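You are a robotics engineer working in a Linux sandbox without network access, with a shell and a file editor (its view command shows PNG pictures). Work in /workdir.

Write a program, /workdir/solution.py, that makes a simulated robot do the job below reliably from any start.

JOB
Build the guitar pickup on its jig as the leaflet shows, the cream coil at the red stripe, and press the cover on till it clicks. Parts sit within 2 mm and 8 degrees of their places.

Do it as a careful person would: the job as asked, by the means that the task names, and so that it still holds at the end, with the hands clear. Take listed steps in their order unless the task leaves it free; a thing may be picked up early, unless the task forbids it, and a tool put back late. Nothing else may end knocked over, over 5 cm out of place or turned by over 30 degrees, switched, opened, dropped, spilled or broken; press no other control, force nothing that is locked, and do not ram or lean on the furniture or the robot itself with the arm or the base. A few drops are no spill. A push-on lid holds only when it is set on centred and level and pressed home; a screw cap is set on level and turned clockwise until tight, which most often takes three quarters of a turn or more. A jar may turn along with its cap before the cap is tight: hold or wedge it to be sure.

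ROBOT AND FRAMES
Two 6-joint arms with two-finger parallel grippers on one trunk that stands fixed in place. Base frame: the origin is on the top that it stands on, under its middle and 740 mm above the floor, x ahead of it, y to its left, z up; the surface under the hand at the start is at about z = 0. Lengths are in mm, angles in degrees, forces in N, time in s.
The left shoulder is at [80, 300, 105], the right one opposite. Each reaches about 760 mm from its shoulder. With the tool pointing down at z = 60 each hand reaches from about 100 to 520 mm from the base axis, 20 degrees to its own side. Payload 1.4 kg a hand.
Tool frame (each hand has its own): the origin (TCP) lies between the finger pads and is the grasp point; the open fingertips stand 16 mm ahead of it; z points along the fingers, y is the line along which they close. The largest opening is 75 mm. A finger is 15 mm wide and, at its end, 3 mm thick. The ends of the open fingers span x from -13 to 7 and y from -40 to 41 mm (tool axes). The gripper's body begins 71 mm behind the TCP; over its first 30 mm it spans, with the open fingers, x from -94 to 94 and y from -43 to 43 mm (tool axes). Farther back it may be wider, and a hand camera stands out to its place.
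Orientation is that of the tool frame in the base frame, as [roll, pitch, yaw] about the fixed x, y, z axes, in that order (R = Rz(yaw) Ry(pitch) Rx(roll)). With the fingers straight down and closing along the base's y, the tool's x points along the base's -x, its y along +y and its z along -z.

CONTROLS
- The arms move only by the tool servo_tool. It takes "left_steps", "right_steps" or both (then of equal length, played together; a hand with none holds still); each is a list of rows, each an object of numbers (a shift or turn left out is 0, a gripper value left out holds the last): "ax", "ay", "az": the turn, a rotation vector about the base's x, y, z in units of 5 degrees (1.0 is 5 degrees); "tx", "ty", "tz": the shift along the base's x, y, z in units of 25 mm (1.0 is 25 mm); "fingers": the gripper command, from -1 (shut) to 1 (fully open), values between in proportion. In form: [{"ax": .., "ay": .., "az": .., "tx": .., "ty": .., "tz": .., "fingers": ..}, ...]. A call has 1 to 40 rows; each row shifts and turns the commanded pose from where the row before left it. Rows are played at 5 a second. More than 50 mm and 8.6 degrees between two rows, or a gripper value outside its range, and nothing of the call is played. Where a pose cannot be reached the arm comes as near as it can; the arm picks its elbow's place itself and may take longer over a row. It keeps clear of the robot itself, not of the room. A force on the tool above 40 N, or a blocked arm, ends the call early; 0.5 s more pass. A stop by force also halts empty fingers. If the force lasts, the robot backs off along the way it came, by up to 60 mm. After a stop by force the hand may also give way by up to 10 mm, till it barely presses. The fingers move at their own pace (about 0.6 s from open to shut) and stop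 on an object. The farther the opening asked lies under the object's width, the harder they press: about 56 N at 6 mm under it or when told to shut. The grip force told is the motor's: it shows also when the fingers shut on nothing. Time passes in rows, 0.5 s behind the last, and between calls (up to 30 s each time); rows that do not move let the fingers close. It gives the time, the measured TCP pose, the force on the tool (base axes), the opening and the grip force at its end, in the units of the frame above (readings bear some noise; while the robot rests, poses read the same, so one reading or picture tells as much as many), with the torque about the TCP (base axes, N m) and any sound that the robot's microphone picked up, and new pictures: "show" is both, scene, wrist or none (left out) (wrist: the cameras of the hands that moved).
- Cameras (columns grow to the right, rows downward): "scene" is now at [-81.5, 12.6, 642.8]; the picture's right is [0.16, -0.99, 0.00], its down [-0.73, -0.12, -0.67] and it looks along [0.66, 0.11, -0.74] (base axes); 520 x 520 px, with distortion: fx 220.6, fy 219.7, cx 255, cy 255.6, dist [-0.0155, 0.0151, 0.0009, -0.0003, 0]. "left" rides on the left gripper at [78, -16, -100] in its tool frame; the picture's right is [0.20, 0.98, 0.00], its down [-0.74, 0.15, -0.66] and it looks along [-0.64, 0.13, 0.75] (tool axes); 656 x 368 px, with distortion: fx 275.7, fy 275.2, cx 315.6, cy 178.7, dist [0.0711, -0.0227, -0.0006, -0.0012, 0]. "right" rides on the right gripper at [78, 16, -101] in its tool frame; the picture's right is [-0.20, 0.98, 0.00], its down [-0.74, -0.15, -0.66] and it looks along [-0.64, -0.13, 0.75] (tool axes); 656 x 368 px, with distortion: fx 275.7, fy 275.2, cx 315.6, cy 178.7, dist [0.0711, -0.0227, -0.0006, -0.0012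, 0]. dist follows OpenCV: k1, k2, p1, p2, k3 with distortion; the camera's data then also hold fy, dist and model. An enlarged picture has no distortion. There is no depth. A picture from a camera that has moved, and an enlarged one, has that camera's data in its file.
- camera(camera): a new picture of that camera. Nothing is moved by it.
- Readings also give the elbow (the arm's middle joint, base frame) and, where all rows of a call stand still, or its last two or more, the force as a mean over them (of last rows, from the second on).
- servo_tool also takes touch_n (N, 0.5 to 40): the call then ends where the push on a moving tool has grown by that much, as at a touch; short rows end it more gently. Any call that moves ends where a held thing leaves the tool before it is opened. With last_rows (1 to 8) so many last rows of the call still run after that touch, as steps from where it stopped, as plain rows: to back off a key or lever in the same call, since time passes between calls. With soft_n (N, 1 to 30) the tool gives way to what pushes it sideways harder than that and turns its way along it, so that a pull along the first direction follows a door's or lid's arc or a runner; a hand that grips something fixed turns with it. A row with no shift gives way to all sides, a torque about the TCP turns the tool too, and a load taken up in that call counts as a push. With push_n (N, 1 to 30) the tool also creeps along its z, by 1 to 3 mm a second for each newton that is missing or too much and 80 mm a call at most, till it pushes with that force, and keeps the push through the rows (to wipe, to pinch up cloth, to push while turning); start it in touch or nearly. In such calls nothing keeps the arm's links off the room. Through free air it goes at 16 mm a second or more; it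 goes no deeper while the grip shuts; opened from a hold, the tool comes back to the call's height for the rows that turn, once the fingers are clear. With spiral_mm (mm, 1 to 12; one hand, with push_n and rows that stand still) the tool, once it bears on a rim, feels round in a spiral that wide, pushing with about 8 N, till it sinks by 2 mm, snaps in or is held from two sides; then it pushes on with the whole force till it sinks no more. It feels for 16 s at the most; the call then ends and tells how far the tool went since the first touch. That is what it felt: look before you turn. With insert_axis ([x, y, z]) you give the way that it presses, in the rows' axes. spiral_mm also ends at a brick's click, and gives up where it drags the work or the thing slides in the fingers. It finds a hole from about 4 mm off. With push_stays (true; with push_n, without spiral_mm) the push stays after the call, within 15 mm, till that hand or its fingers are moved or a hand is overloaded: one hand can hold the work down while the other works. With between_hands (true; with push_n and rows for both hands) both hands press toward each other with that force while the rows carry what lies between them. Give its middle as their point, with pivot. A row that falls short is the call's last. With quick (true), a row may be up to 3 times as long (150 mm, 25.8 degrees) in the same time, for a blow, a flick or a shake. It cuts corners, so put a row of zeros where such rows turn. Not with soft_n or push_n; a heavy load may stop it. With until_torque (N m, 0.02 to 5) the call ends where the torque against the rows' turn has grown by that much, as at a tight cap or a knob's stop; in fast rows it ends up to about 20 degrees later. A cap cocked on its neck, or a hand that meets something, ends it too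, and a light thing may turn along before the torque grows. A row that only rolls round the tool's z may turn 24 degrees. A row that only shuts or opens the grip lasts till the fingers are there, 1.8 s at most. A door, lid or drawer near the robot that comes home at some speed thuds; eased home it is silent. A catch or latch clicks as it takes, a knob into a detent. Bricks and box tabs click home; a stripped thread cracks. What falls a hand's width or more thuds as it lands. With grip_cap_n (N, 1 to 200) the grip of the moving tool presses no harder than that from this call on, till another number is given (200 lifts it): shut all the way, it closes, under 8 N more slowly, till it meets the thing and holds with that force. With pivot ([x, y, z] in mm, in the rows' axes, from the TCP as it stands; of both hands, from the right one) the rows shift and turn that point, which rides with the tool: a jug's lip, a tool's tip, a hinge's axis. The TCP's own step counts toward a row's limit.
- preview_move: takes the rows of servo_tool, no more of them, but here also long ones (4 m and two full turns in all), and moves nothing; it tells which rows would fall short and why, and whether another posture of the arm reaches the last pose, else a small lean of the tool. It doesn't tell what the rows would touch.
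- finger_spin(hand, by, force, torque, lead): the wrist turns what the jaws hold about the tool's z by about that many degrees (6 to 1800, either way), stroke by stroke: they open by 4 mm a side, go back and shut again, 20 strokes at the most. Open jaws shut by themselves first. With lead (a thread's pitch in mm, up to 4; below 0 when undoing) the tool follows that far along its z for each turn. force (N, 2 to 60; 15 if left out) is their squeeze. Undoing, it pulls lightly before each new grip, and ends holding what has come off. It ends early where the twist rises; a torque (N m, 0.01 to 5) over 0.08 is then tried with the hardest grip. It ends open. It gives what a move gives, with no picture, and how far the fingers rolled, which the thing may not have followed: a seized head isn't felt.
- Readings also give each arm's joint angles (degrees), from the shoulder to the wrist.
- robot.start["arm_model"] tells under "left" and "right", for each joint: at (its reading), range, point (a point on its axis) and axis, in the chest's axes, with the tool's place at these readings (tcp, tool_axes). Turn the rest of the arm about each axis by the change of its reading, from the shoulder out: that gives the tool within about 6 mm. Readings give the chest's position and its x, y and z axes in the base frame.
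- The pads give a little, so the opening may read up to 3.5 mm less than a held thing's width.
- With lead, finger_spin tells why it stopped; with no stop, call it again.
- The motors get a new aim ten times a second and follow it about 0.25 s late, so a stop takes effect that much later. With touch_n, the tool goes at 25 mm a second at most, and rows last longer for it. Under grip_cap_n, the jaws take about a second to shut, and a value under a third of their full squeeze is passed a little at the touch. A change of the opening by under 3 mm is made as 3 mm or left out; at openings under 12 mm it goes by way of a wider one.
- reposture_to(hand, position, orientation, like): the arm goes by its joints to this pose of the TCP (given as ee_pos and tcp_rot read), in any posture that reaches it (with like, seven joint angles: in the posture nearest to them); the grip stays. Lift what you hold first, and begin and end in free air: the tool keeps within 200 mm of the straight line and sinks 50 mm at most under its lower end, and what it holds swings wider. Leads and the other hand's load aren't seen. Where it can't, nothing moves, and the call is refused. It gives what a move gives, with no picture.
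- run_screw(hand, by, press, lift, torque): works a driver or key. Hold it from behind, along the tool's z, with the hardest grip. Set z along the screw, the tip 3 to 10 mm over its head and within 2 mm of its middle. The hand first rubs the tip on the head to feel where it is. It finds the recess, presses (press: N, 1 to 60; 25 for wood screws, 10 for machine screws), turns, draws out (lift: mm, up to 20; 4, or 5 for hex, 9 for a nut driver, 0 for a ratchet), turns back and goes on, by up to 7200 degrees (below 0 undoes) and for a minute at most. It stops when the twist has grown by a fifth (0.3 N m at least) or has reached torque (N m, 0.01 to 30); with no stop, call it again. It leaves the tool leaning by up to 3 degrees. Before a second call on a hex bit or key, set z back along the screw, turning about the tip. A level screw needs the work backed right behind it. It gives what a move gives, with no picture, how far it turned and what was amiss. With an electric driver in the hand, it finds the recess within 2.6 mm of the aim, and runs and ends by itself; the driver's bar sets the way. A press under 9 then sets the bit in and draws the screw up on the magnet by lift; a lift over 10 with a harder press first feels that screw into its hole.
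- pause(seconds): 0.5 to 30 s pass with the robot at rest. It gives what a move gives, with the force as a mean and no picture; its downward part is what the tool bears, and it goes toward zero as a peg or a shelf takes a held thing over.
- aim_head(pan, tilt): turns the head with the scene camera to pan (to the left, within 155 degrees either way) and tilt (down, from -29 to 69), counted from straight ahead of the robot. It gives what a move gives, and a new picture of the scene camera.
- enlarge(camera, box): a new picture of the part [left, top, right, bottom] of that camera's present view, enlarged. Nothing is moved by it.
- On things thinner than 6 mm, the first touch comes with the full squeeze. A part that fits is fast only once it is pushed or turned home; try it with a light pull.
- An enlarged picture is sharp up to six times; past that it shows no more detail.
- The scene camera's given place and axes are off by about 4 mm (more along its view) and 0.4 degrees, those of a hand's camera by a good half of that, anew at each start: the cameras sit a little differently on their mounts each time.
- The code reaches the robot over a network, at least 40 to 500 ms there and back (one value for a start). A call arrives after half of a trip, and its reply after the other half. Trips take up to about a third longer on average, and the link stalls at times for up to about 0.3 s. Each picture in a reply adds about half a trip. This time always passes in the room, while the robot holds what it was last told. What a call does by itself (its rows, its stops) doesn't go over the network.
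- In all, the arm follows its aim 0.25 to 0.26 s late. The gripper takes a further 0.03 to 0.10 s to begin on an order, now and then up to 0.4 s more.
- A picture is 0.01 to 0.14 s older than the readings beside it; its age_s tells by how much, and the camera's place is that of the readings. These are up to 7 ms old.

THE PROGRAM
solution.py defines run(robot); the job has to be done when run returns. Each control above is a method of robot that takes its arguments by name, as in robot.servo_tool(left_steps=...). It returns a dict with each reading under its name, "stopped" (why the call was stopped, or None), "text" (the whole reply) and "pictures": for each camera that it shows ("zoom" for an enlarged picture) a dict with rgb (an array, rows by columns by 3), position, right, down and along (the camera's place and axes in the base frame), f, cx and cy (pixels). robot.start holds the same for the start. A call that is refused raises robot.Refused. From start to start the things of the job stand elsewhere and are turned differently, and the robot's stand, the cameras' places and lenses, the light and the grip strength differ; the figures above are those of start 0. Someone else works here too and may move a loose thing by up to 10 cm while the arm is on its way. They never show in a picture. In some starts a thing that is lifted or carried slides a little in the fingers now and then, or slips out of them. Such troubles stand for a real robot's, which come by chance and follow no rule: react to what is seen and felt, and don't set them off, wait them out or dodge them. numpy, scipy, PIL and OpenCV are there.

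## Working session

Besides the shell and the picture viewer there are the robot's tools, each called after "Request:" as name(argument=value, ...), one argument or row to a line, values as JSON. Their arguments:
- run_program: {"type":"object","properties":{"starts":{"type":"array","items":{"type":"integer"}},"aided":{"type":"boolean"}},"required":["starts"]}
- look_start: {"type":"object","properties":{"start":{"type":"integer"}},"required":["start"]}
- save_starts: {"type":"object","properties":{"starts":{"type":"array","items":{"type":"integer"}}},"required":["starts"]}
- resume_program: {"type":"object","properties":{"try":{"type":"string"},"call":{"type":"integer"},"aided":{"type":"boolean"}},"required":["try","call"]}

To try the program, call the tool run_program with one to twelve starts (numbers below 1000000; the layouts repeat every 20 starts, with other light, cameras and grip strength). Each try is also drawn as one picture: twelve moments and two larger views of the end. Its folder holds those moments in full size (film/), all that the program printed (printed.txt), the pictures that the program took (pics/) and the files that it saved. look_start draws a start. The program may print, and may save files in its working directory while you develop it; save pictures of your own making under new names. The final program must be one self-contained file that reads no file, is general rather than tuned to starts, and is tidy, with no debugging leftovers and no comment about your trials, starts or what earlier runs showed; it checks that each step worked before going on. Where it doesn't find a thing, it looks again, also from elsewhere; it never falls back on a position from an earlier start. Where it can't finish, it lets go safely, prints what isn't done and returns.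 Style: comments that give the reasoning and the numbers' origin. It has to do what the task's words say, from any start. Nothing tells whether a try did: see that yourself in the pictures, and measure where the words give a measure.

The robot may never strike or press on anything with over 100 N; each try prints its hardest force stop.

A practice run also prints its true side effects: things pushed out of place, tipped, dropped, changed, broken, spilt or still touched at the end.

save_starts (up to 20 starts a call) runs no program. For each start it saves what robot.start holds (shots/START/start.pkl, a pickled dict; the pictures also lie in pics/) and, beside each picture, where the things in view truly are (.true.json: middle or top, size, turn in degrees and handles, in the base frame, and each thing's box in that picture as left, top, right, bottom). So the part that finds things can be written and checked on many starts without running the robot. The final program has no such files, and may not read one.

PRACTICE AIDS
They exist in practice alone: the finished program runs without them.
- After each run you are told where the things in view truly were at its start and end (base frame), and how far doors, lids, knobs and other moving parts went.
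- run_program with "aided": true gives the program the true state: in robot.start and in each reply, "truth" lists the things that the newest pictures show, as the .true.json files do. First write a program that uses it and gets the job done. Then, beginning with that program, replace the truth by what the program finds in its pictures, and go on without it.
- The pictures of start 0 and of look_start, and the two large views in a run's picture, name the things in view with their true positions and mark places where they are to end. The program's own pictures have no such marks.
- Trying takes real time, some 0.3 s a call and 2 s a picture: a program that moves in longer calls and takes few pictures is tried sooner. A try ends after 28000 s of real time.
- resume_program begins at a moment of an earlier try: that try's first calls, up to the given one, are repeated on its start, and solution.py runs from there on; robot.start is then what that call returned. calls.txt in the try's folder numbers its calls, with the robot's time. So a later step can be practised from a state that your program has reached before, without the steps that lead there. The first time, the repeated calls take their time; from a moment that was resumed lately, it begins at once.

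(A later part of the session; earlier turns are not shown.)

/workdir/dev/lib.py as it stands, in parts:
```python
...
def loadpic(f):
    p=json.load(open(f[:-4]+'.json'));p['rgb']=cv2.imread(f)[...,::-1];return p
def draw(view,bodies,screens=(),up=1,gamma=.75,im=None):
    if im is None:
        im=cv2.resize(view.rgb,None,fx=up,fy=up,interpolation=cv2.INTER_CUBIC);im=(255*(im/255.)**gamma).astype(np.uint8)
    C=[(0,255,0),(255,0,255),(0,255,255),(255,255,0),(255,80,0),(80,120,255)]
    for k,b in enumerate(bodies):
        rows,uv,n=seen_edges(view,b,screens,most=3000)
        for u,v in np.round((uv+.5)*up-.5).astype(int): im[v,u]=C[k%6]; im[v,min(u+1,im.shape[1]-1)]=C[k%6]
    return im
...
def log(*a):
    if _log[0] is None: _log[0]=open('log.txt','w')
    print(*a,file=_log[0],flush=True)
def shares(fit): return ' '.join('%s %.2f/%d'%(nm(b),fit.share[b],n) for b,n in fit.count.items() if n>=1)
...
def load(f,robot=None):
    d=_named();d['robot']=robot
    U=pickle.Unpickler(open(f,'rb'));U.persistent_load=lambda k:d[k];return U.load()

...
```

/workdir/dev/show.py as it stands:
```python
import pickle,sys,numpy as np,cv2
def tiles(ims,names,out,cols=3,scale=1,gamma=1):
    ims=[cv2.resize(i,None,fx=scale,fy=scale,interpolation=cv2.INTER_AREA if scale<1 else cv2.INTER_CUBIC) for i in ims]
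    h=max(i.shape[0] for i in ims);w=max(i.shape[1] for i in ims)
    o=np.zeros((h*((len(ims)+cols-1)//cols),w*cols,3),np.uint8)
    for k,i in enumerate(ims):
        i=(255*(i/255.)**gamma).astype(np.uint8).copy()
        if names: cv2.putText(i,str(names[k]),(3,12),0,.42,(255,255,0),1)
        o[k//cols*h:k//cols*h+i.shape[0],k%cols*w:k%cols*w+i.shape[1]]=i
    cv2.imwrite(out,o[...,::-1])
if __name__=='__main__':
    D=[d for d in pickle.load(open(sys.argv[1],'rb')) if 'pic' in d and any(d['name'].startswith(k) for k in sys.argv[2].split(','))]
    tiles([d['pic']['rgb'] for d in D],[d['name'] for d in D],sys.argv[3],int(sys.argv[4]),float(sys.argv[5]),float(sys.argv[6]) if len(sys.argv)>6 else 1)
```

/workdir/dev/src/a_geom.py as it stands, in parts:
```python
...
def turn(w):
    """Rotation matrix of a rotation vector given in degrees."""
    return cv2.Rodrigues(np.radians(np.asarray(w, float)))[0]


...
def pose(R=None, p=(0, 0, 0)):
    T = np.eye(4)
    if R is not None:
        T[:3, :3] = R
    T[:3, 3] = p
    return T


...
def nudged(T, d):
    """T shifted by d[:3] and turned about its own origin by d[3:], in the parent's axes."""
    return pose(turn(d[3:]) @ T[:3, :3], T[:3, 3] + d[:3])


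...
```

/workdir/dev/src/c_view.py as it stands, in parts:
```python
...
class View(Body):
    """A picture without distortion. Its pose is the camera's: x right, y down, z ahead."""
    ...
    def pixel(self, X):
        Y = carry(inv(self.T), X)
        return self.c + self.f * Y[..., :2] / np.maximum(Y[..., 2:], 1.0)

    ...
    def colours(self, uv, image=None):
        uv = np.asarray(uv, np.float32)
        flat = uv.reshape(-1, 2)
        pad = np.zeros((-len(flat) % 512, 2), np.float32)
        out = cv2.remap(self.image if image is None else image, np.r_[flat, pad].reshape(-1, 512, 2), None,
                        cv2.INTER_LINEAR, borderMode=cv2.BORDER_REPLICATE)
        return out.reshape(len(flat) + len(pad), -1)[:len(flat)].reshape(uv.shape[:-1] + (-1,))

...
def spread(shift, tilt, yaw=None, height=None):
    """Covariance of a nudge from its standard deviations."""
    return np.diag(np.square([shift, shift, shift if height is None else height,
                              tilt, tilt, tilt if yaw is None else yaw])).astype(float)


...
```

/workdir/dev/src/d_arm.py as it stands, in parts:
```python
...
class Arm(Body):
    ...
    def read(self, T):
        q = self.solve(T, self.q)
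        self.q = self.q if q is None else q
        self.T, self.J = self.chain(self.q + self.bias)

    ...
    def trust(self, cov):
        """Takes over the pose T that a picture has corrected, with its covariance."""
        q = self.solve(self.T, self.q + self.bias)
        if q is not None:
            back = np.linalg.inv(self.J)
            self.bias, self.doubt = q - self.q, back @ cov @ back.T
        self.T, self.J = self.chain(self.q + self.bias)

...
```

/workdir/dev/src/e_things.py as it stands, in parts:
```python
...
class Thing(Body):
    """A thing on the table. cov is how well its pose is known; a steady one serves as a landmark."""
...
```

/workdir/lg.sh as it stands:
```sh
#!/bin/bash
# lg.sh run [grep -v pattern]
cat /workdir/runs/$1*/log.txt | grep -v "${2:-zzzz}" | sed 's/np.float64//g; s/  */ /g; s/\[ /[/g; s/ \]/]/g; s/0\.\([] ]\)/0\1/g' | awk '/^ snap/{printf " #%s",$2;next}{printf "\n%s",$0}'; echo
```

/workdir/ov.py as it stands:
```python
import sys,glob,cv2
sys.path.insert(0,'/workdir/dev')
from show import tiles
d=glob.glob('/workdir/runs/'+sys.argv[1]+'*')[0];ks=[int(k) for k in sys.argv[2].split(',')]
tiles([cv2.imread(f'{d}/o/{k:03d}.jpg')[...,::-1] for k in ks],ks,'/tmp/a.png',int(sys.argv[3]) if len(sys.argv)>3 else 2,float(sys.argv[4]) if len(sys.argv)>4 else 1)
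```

```bash
cd /workdir; ./lg.sh 016_start0 nudge | cut -c1-150
```

```text
mount left [-1.77 0.03 0.27 -0.1 -0.1 0.04] [(0.64), (0.62)]
mount right [-0.79 0.7 -0.86 -0.06 -0.13 0.09] [(0.19), (0.64)]
== 0 baseplate call 4 t 1.9
grip left cost 0.0 36.0 43.0 tool [-1. -0 0 0 0 -1.]
 look 0 dbias [0.67 1.35 -1.04 1.68 -0.27 -1.77] coil_board 0.92/126 #1
 look 260 dbias [-0 0.17 -0.14 0.1 -0 0.01] coil_board 0.78/46 #2
 found [-0.16 0.2 0.24 0.17 0.01 0.09] 0.73 272 #3
 error [3.64 5.64 1.28 -1.88 2.71] h 27.3 miss 7.63
 error [3.98 5.7 1.29 -1.98 2.76] h 34.1 miss 7.90
 error [0.18 0.3 -0.77 -0.53 0.34] h 33.8 miss 0.57
 look 260 dbias [-0.02 0.07 -0.01 0.02 0 -0] coil_board 0.85/54 baseplate 0.71/266 #4
 error [-0.11 -0.3 -0.93 -0.39 0.25] h 33.4 miss 0.55
 error [0.3 0.33 -0.9 -0.45 0.37] h 22.7 miss 0.66
 error [0.34 0.23 -0.96 -0.51 0.31] h 26.4 miss 0.65
 look 260 dbias [-0.03 0 -0.02 0.02 0.07 0.02] coil_board 0.81/45 baseplate 0.74/285 #5
 error [-0.13 -0.47 -1.1 -0.52 0.17] h 26.5 miss 0.73
 look 260 dbias [-0.03 -0.07 -0.09 0.01 0.1 0.02] coil_board 0.79/38 baseplate 0.70/280 #6
 error [-0.13 -0.71 -1.19 -0.47 0.14] h 0.5 miss 1.47
 closed 35.5 56.1 36.0
 look 220 dbias [0 -0 -0.01 0.02 0.03 0.01] coil_board 0.85/37 baseplate 0.69/250 #7
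 link [0.58 -0.19 0.43 0.57 1.16 -0.16]
 held [-0.01 -0.09 0.03 -0.09 0.06 -0.04] 0.74 251
 look 0 dbias [-0.82 0.55 -0.67 -0.76 -0.41 -0.78] jig 0.55/183 pole_board 0.52/102 #8
 error [-4.1 0.13 1.74 1.07 -0.62] h 21.4 miss 6.47
 error [1.64 -0.93 0.24 0.02 0.18] h 24.5 miss 2.90
 error [-0.11 0.49 0.62 0.49 0.16] h 12.6 miss 0.93
 held [-0.02 -0.01 0.03 0 -0.01 -0.02] 0.75 250
 look 200 dbias [0.19 0.03 -0.09 -0.02 0.02 0.04] jig 0.58/157 #9
 error [0.66 1.07 0.63 0.35 0.3] h 13.0 miss 2.01
 error [0.69 0 0.25 0.36 0.44] h 13.2 miss 1.16
 held [-0.03 -0.03 0.06 0.03 0.06 -0.01] 0.76 250
 look 200 dbias [-0.03 0.01 0 0.04 0.06 0.04] jig 0.58/158 #10
 error [1.01 -0.65 0.02 0.35 0.3] h 13.1 miss 1.88
 error [0.23 -0.17 -0.03 0.62 0.37] h 13.4 miss 0.68
 held [-0.02 -0.02 0.05 -0 0.07 -0.01] 0.75 250
 look 200 dbias [-0.06 0.01 -0.03 -0.01 0.06 0.02] jig 0.58/158 #11
 error [0.06 -1.03 -0.16 0.67 0.25] h 13.4 miss 1.66
 error [0.11 -0.14 0.15 0.52 0.29] h 13.4 miss 0.51
 held [-0.02 -0.03 0.06 0.08 0.09 -0] 0.75 250
 look 200 dbias [0.05 0 -0.02 0 -0 0.03] jig 0.60/156 #12
 error [0.55 -0.53 0.01 0.43 0.25] h 13.3 miss 1.23
 error [0.04 0.59 0.19 0.48 0.32] h 13.1 miss 1.01
 held [-0.02 -0 0.04 0.06 0.07 0] 0.74 250
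 look 200 dbias [-0.01 0.02 -0.01 0.01 0.03 0.02] jig 0.59/164 #13
 error [0.28 -0.23 0.06 0.51 0.26] h 13.3 miss 0.68
 held [0.07 -0.02 0.11 0.19 -2.5 0.03] 0.71 254
 look 200 dbias [-0.06 -0.1 -0.1 0.05 0.04 0.05] jig 0.59/150 #14
 error [0.98 -0.97 1.53 -0.46 0.28] h 9.2 miss 2.12
 look 200 dbias [0.03 0.19 0.22 -0.03 0.18 0] jig 0.66/200 baseplate 0.42/269 #15
 placed [0.59 -0.47 0.01 0.02 0.01 -0.25]
== 1 magnet call 39 t 49.3
grip left cost 0.0 12.3 19.3 tool [1. 0 0 0 0 -1.]
 look 0 dbias [-0.02 -0.36 0.44 0.68 0.17 -0.23] jig 0.79/94 coil_board 0.91/158 #16
 look 260 dbias [-0 -0.01 0.03 -0.02 -0.01 0.01] coil_board 0.75/85 #17
 found [0.06 -0.35 0.13 0.02 0 0.27] 0.83 175 #18
 error [4.6 -4.43 -1. -0.78 0.03] h 29.3 miss 7.11
 error [-1.02 -0.02 0.28 0.55 -0.03] h 18.4 miss 1.16
 error [0.6 0.15 0.2 0.17 0.13] h 11.9 miss 0.70
 look 260 dbias [-0.04 -0.04 -0.04 -0.03 0.04 -0.02] coil_board 0.77/77 magnet 0.91/130 #19
 error [0.71 -0.65 0.14 0.24 0.04] h 12.1 miss 1.07
 error [0.02 -0.06 0.28 0.2 0.01] h 12.2 miss 0.15
 look 260 dbias [0.01 -0.02 -0.01 0.01 -0.01 -0] coil_board 0.78/76 magnet 0.90/130 #20
 error [0.68 -0.62 0.21 0.22 0.1] h 12.1 miss 1.03
 error [-0.98 0.8 0.44 0.49 0.17] h 12.3 miss 1.44
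 look 260 dbias [-0.06 0.01 0.03 0.02 0.03 -0.01] coil_board 0.77/77 magnet 0.90/130 #21
 error [-0.49 -0.16 0.33 0.41 0.1] h 12.1 miss 0.61
 look 260 dbias [-0.05 -0.04 -0.04 0.01 0.03 0.02] coil_board 0.80/70 magnet 0.77/152 #22
 error [-0.59 -0.19 0.38 0.47 -0.29] h 1.0 miss 0.88
 closed 11.2 56.1 12.3
 look 220 dbias [0.01 0 0.01 -0.01 0.02 0.01] coil_board 0.84/58 magnet 0.83/99 #23
 link [-0.13 -0.04 0.9 0.6 0.33 -0.02]
 held [0.01 -0.1 0.06 -0.1 0.36 -0.2] 0.74 100
 look 0 dbias [0.27 0.35 -0.39 -0.7 -0.23 0.5] jig 0.59/188 pole_board 0.48/108 baseplate 0.58/225 #24
 error [0.13 5.66 1.64 1.04 0.42] h 21.5 miss 5.79
 error [-0.42 1.41 -0.45 0.82 0.15] h 26.6 miss 1.58
 error [1.77 0.1 -0.13 -0.17 -0.07] h 13.9 miss 1.78
 held [-0.05 -0.07 0.04 0.18 0.22 0.17] 0.8 99
 look 200 dbias [-0 -0.02 -0.01 -0.02 0.11 -0.06] jig 0.68/176 baseplate 0.58/189 #25
 error [1.73 -0.33 -0.1 -0.32 0.46] h 13.9 miss 1.79
 error [0.05 0.07 -0.17 0.05 0.46] h 14.1 miss 0.27
 held [-0.05 -0.08 0.05 0.12 0.21 0.16] 0.81 99
 look 200 dbias [0.03 0.01 -0.01 0.03 0.03 -0.01] jig 0.68/176 baseplate 0.58/185 #26
 error [0.43 -0.59 -0.26 0.12 0.43] h 14.0 miss 0.79
 error [1.11 -1.34 -0.89 -0.45 0.44] h 14.0 miss 2.99
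 error [0.62 -0.92 -0.7 -0.49 0.45] h 10.3 miss 1.96
 error [0.66 -1.17 -0.81 -0.6 0.36] h 10.4 miss 2.35
 held [-0.05 -0.07 0.05 0.22 0.03 0.13] 0.83 99
 look 200 dbias [0.08 -0.01 -0.07 0.04 0.01 -0.01] jig 0.70/175 baseplate 0.54/187 #27
 error [1.01 -1.18 -0.81 -0.67 0.31] h 10.7 miss 2.68
 error [0.52 -0.7 -0.87 -0.81 0.33] h 10.8 miss 1.65
 error [-0.03 -0.72 -1.19 -0.91 -0.06] h 10.8 miss 1.53
 error [-0.42 0.41 0.06 0.22 -0.01] h 11.0 miss 1.00
 held [-0.06 -0.07 0.04 0.18 0.05 0.11] 0.83 98
 look 200 dbias [-0.08 -0.01 0.13 -0.01 0.21 -0.08] jig 0.70/175 baseplate 0.52/182 #28
 error [0.56 -1.83 -0.27 0.44 0.39] h 10.6 miss 3.23
 error [-0.15 -1.17 -0.15 0.37 0.41] h 8.5 miss 2.01
 error [-0.05 -1.17 -0.15 0.37 0.41] h 8.5 miss 2.00
 error [-0.05 -1.1 -0.46 0.14 0.42] h 8.7 miss 1.89
 held [-0.05 -0.06 0.04 0.18 -0.18 0.12] 0.86 99
 look 200 dbias [0.03 -0.01 0.01 0.09 0.02 -0] jig 0.72/173 baseplate 0.54/185 #29
 error [0.7 -1.96 -0.44 0.14 0.47] h 8.9 miss 3.50
 error [0.37 -1.33 -0.52 -0.01 0.59] h 8.7 miss 2.37
 error [0.59 -1.24 -0.81 -0.33 0.6] h 8.8 miss 2.41
 error [0.98 -1.1 -1.15 -0.54 -0.1] h 9.0 miss 2.58
 held [-0.06 -0.06 0.03 0.15 -0.22 0.11] 0.85 99
 look 200 dbias [-0.04 -0 -0.05 0.06 0.09 0] jig 0.72/174 baseplate 0.55/186 #30
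 error [1.12 -1.93 -1.34 -0.45 -0.12] h 9.2 miss 3.82
 error [0.41 -1.92 -1.7 -1.01 -0.14] h 9.3 miss 3.50
 error [0.75 -1.82 -0.57 0.03 0.03] h 9.5 miss 3.31
 error [0.3 -1.86 -1. -0.46 -0.05] h 9.2 miss 3.22
 held [-0.07 -0.08 0.03 0.16 -0.27 0.11] 0.87 98
 look 200 dbias [0.15 0.01 -0.03 0.07 0.03 0.02] jig 0.70/174 baseplate 0.54/189 #31
 error [1.17 -1.91 -1.21 -0.5 0.15] h 9.2 miss 3.82
 error [1.28 -1.11 -1.64 -0.92 0.26] h 9.3 miss 3.07
 error [1.01 -1.27 -0.63 0.21 0.23] h 9.6 miss 2.74
 error [0.94 -1.29 -1.05 -0.27 0.15] h 9.2 miss 2.75
 held [-0.06 -0.06 0.03 0.17 -0.33 0.12] 0.86 99
 look 200 dbias [-0.01 0.02 -0.06 0.04 0.02 0.02] jig 0.72/172 baseplate 0.57/186 #32
 error [1. -1.89 -1.13 -0.29 0.03] h 9.1 miss 3.64
 error [0.74 -1.45 -1.44 -0.62 0.06] h 9.4 miss 2.89
 error [0.06 2.74 0.24 0.04 0.09] h 12.3 miss 4.58
 error [-0.08 2.37 -0.25 -0.34 0.12] h 10.2 miss 3.96
 held [-0.06 -0.08 0.01 0.11 -0.51 0.08] 0.8 100
 look 200 dbias [0.04 0.02 -0.01 -0.01 0.04 0.02] jig 0.70/177 baseplate 0.48/190 #33
 error [0.87 2.19 -0.25 -0.26 0.75] h 10.4 miss 3.98
 error [0.27 1.85 -0.72 -0.53 -0.09] h 10.2 miss 3.17
 error [-0.78 1.55 0.01 0.39 0.28] h 11.1 miss 2.91
 error [-0.81 1.64 -0.69 -0.19 0.21] h 10.7 miss 3.09
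 held [-0.04 -0.07 0.02 0 -0.65 0.14] 0.82 100
 look 200 dbias [0.14 0.02 -0 0.05 -0 0.01] jig 0.71/175 baseplate 0.54/188 #34
 error [0.74 1.79 -0.7 -0.15 1.02] h 10.6 miss 3.37
 error [1.13 2.68 -0.2 -1.31 0.01] h 10.2 miss 4.92
 error [-1.81 0.25 -0.27 0.39 0.1] h 11.9 miss 3.05
 error [-1.67 0.26 -0.84 -0.3 0.02] h 10.7 miss 2.88
 held [-0.06 -0.08 0.02 0.15 -0.95 0.1] 0.82 100
 look 200 dbias [-0.11 -0.04 0.03 -0.06 0.09 0.06] jig 0.58/188 baseplate 0.44/186 #35
 error [-0.45 -0.83 -0.62 -0.27 -0.5] h 10.4 miss 1.68
TROUBLE the part does not come over its place
== end call 96 t 117.9
```

```bash
cd /workdir; python3 ov.py 016_start0 8,9,14,15,16,24
```

```text
(no output)
```

View /tmp/a.png

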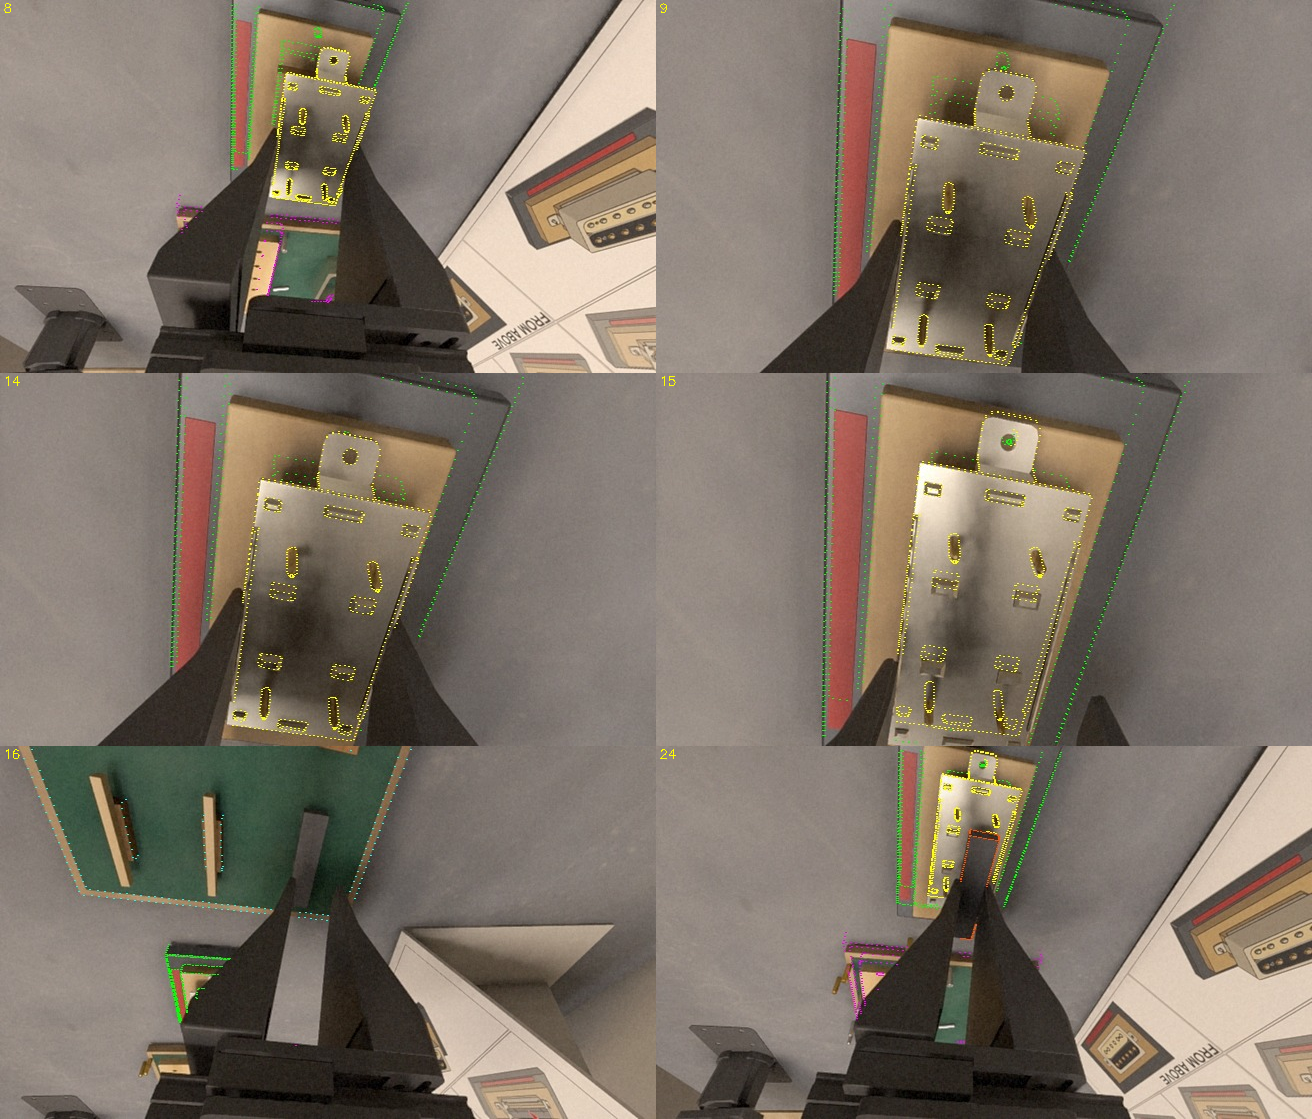

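```bash
cd /workdir; ls runs/016_start0/pics | grep png | tr '\n' ' '; cat > /tmp/t2.py <<'E'
import sys; sys.path.insert(0,'/workdir/dev')
from lib import *
job,seats=load('/workdir/runs/016_start0/s0.pkl')
a=job.arms[0];jig=job.things[0]
fs=sorted(glob.glob('/workdir/runs/016_start0/pics/*zoom.png'))
ims=[]
for f,q,b0 in ((fs[8],[48,18,100,62,90,-42],[-.2,2,-1.9,1,-.5,-2.5]),(fs[21],[20,8,113,56,90,-70],[0,1.9,-1.5,1.7,-.2,-2.6])):
  for dy in (0,-10):
    v=View(loadpic(f));a.q=np.array(q,float);a.bias=np.array(b0,float);a.read(v.told@inv(a.told_mount));v.carrier,v.link=a,a.mount
    a.T=nudged(a.T,np.r_[0,-dy,0,0,0,0])
    for s,fi in zip(SIGNS,a.fingers): fi.link=at(y=s*18)
    pl=Thing(BASEPLATE,a.T@pose(turn([180,0,0]),(0,0,9)))
    scr=[(b,.8) for b in a.fingers+[a.palm]]+[(pl,1)]
    marks=[t for t in job.things if t.steady]
    fit=Fit({a:spread(5,2)},[(v,b,scr) for b in marks],(9,7,5,4,3,2,2));a.trust(fit.cov[a])
    print(f[-12:],dy,a.q,a.bias,shares(fit),np.sqrt(np.diag(a.doubt)));ims.append(draw(v,marks,scr))
tiles(ims,None,'/tmp/a.png',2)
E
python3 /tmp/t2.py
```

```text
000_left.png 000_right.png 000_scene.png 002_zoom.png 004_zoom.png 009_zoom.png 010_zoom.png 013_zoom.png 017_zoom.png 023_zoom.png 025_zoom.png 028_zoom.png 031_zoom.png 034_zoom.png 036_zoom.png 038_zoom.png 040_zoom.png 043_zoom.png 046_zoom.png 049_zoom.png 050_zoom.png 053_zoom.png 056_zoom.png 058_zoom.png 060_zoom.png 062_zoom.png 065_zoom.png 068_zoom.png 071_zoom.png 074_zoom.png 079_zoom.png 084_zoom.png 089_zoom.png 094_zoom.png 098_zoom.png 103_zoom.png 108_zoom.png 113_zoom.png 028_zoom.png 0 [ 47.03  13.18 102.64  56.83  89.61 -40.28] [-0.76  1.74 -1.76  0.95 -1.43 -3.08] jig 0.57/183 pole_board 0.51/154 [0.2  0.27 0.39 0.39 0.35 0.19]
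028_zoom.png -10 [ 47.03  13.18 102.64  56.83  89.61 -40.28] [-0.7   2.31 -1.88  2.21  0.5  -2.77] jig 0.60/178 pole_board 0.82/83 [0.19 0.29 0.43 0.44 0.32 0.18]
060_zoom.png 0 [ 20.06   8.74 114.65  53.86  89.97 -67.53] [-0.53  2.1  -2.05  2.33 -0.05 -2.74] coil_board 0.79/56 [0.22 0.84 0.98 1.01 0.33 0.37]
060_zoom.png -10 [ 20.06   8.74 114.65  53.86  89.97 -67.53] [-1.78  1.64 -1.49  2.24 -0.04 -3.98] coil_board 0.60/63 [0.38 0.72 0.89 0.93 0.52 0.52]
```

View /tmp/a.png

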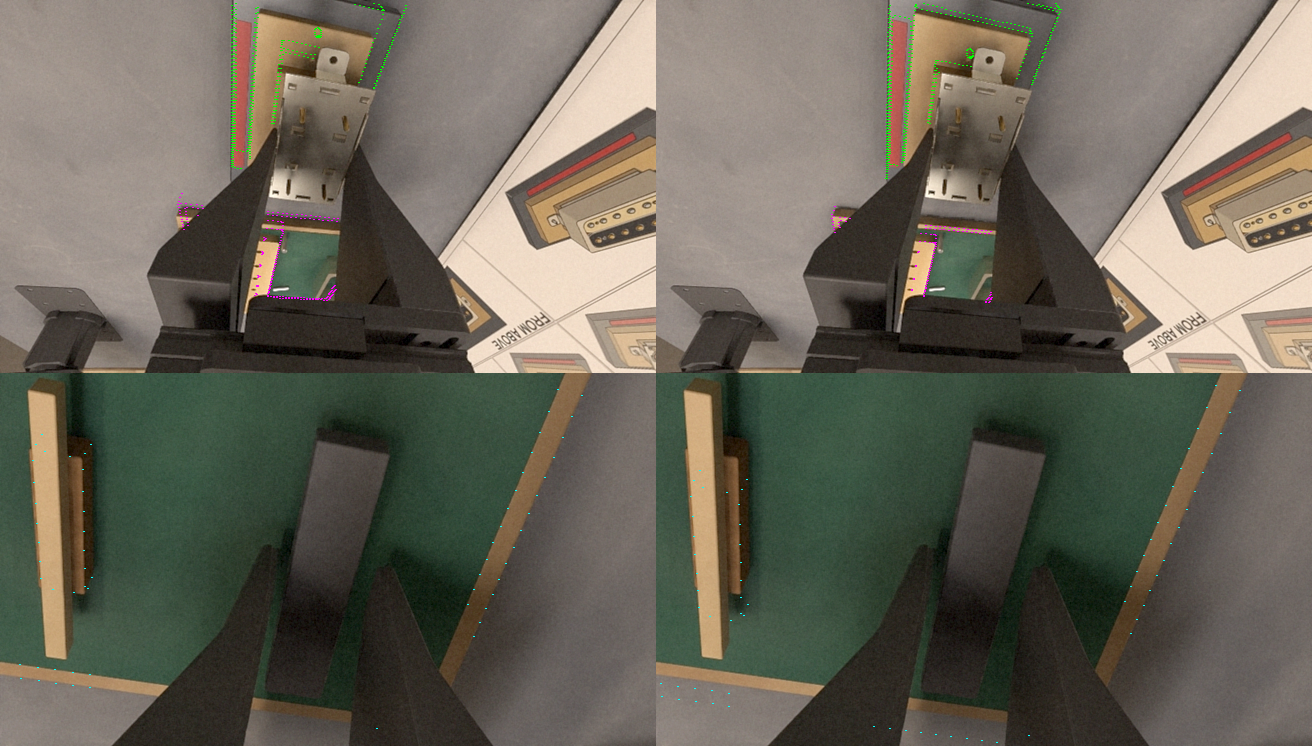

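```bash
cd /workdir; cat > /tmp/t3.py <<'E'
import sys; sys.path.insert(0,'/workdir/dev')
from lib import *
for s in range(0,20):
    d=glob.glob(f'runs/00[34]_start{s}')[0]
    L=json.load(open(d+'/truth.json'))
    bp=[t for t in L if 'baseplate' in t['name']][0]['centre']
    v=View(loadpic(d+'/pics/001_scene.png'))
    def ch(c): c=np.asarray(c,float)+4;return np.log(c[...,0]/c[...,1]),np.log(c[...,1]/c[...,2])
    tb=np.median(v.colours(v.pixel(np.array([[x,y,0] for x in range(100,180,10) for y in range(-150,150,20)]))),0)
    out=[f'{s:2d} table {tb.round()} {np.array(ch(tb))}']
    for c in ('left','right'):
        w=View(loadpic(d+f'/pics/000_{c}.png'));m=np.median(w.image[:200].reshape(-1,3),0);out.append(f'{c} {m.round()} {np.array(ch(m))}')
    print(*out)
E
python3 /tmp/t3.py
cat > /tmp/t4.py <<'E'
import sys; sys.path.insert(0,'/workdir/dev')
from lib import *
ims=[]
fs=[glob.glob(f'runs/00[34]_start{s}/pics/00{k}_zoom.png')[0] for s,k in ((0,2),(0,4),(5,4),(6,4),(13,2),(9,4),(2,2),(17,4))]+['runs/016_start0/pics/%03d_zoom.png'%k for k in (9,31,49,60)]
for f in fs:
    v=View(loadpic(f));c=v.image.reshape(-1,3)+4
    a,b=np.log(c[:,0]/c[:,1]),np.log(c[:,1]/c[:,2])
    H=np.histogram2d(b,a,bins=260,range=[[-.3,1.3],[-.9,1.3]])[0][::-1]
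    im=cv2.applyColorMap((np.log1p(H)*40).clip(0,255).astype(np.uint8),cv2.COLORMAP_INFERNO)[...,::-1].copy()
    for x in (-.5,0,.5,1): im[:,int((x+.9)/2.2*260)]=90
    for y in (0,.5,1): im[259-int((y+.3)/1.6*260)]=90
    ims+=[cv2.resize(v.rgb,(260,260),interpolation=cv2.INTER_AREA),im]
tiles(ims,None,'/tmp/a.png',6)
E
python3 /tmp/t4.py
```

```text
 0 table [141. 134. 125.] [0.05 0.06] left [109.  96.  88.] [0.12 0.08] right [117. 104.  94.] [0.12 0.1 ]
 1 table [155. 143. 131.] [0.08 0.08] left [104.  95.  85.] [0.08 0.11] right [100.  88.  76.] [0.13 0.13]
 2 table [136. 125. 117.] [0.08 0.06] left [91. 80. 73.] [0.12 0.08] right [107.  97.  91.] [0.09 0.06]
 3 table [109. 102.  99.] [0.07 0.03] left [86. 78. 72.] [0.1  0.07] right [86. 82. 81.] [0.05 0.01]
 4 table [121. 112. 105.] [0.07 0.06] left [84. 78. 72.] [0.08 0.07] right [96. 91. 86.] [0.04 0.05]
 5 table [105.  91.  79.] [0.14 0.13] left [76. 66. 59.] [0.13 0.1 ] right [71. 63. 53.] [0.12 0.16]
 6 table [114. 105. 103.] [0.08 0.01] left [94. 83. 78.] [0.12 0.06] right [91. 83. 80.] [0.09 0.03]
 7 table [121. 108.  99.] [0.1  0.09] left [90. 82. 76.] [0.09 0.07] right [89. 85. 82.] [0.04 0.04]
 8 table [124. 111. 103.] [0.11 0.07] left [93. 82. 75.] [0.12 0.08] right [89. 80. 75.] [0.09 0.07]
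 9 table [110. 101.  94.] [0.07 0.08] left [85. 76. 69.] [0.1 0.1] right [79. 76. 72.] [0.04 0.04]
10 table [125. 116. 108.] [0.07 0.07] left [93. 81. 73.] [0.14 0.1 ] right [95. 85. 78.] [0.11 0.08]
11 table [125. 116. 106.] [0.07 0.08] left [87. 75. 64.] [0.15 0.15] right [87. 84. 79.] [0.04 0.06]
12 table [127. 116. 106.] [0.08 0.09] left [103.  92.  84.] [0.11 0.09] right [98. 89. 83.] [0.1  0.06]
13 table [108.  99.  95.] [0.08 0.04] left [90. 84. 81.] [0.06 0.03] right [83. 79. 76.] [0.04 0.04]
14 table [128. 116. 109.] [0.09 0.06] left [88. 79. 72.] [0.1 0.1] right [92. 81. 71.] [0.13 0.11]
15 table [100.  91.  81.] [0.09 0.11] left [73. 67. 59.] [0.09 0.13] right [77. 73. 67.] [0.05 0.08]
16 table [130. 121. 111.] [0.07 0.08] left [79. 79. 76.] [-0.    0.03] right [92. 86. 82.] [0.06 0.05]
17 table [112. 102.  93.] [0.09 0.09] left [72. 63. 57.] [0.12 0.11] right [98. 93. 88.] [0.05 0.05]
18 table [144. 132. 120.] [0.08 0.09] left [94. 84. 77.] [0.11 0.09] right [110.  98.  85.] [0.11 0.13]
19 table [108. 101.  94.] [0.06 0.07] left [79. 70. 64.] [0.11 0.09] right [82. 77. 73.] [0.07 0.05]
```

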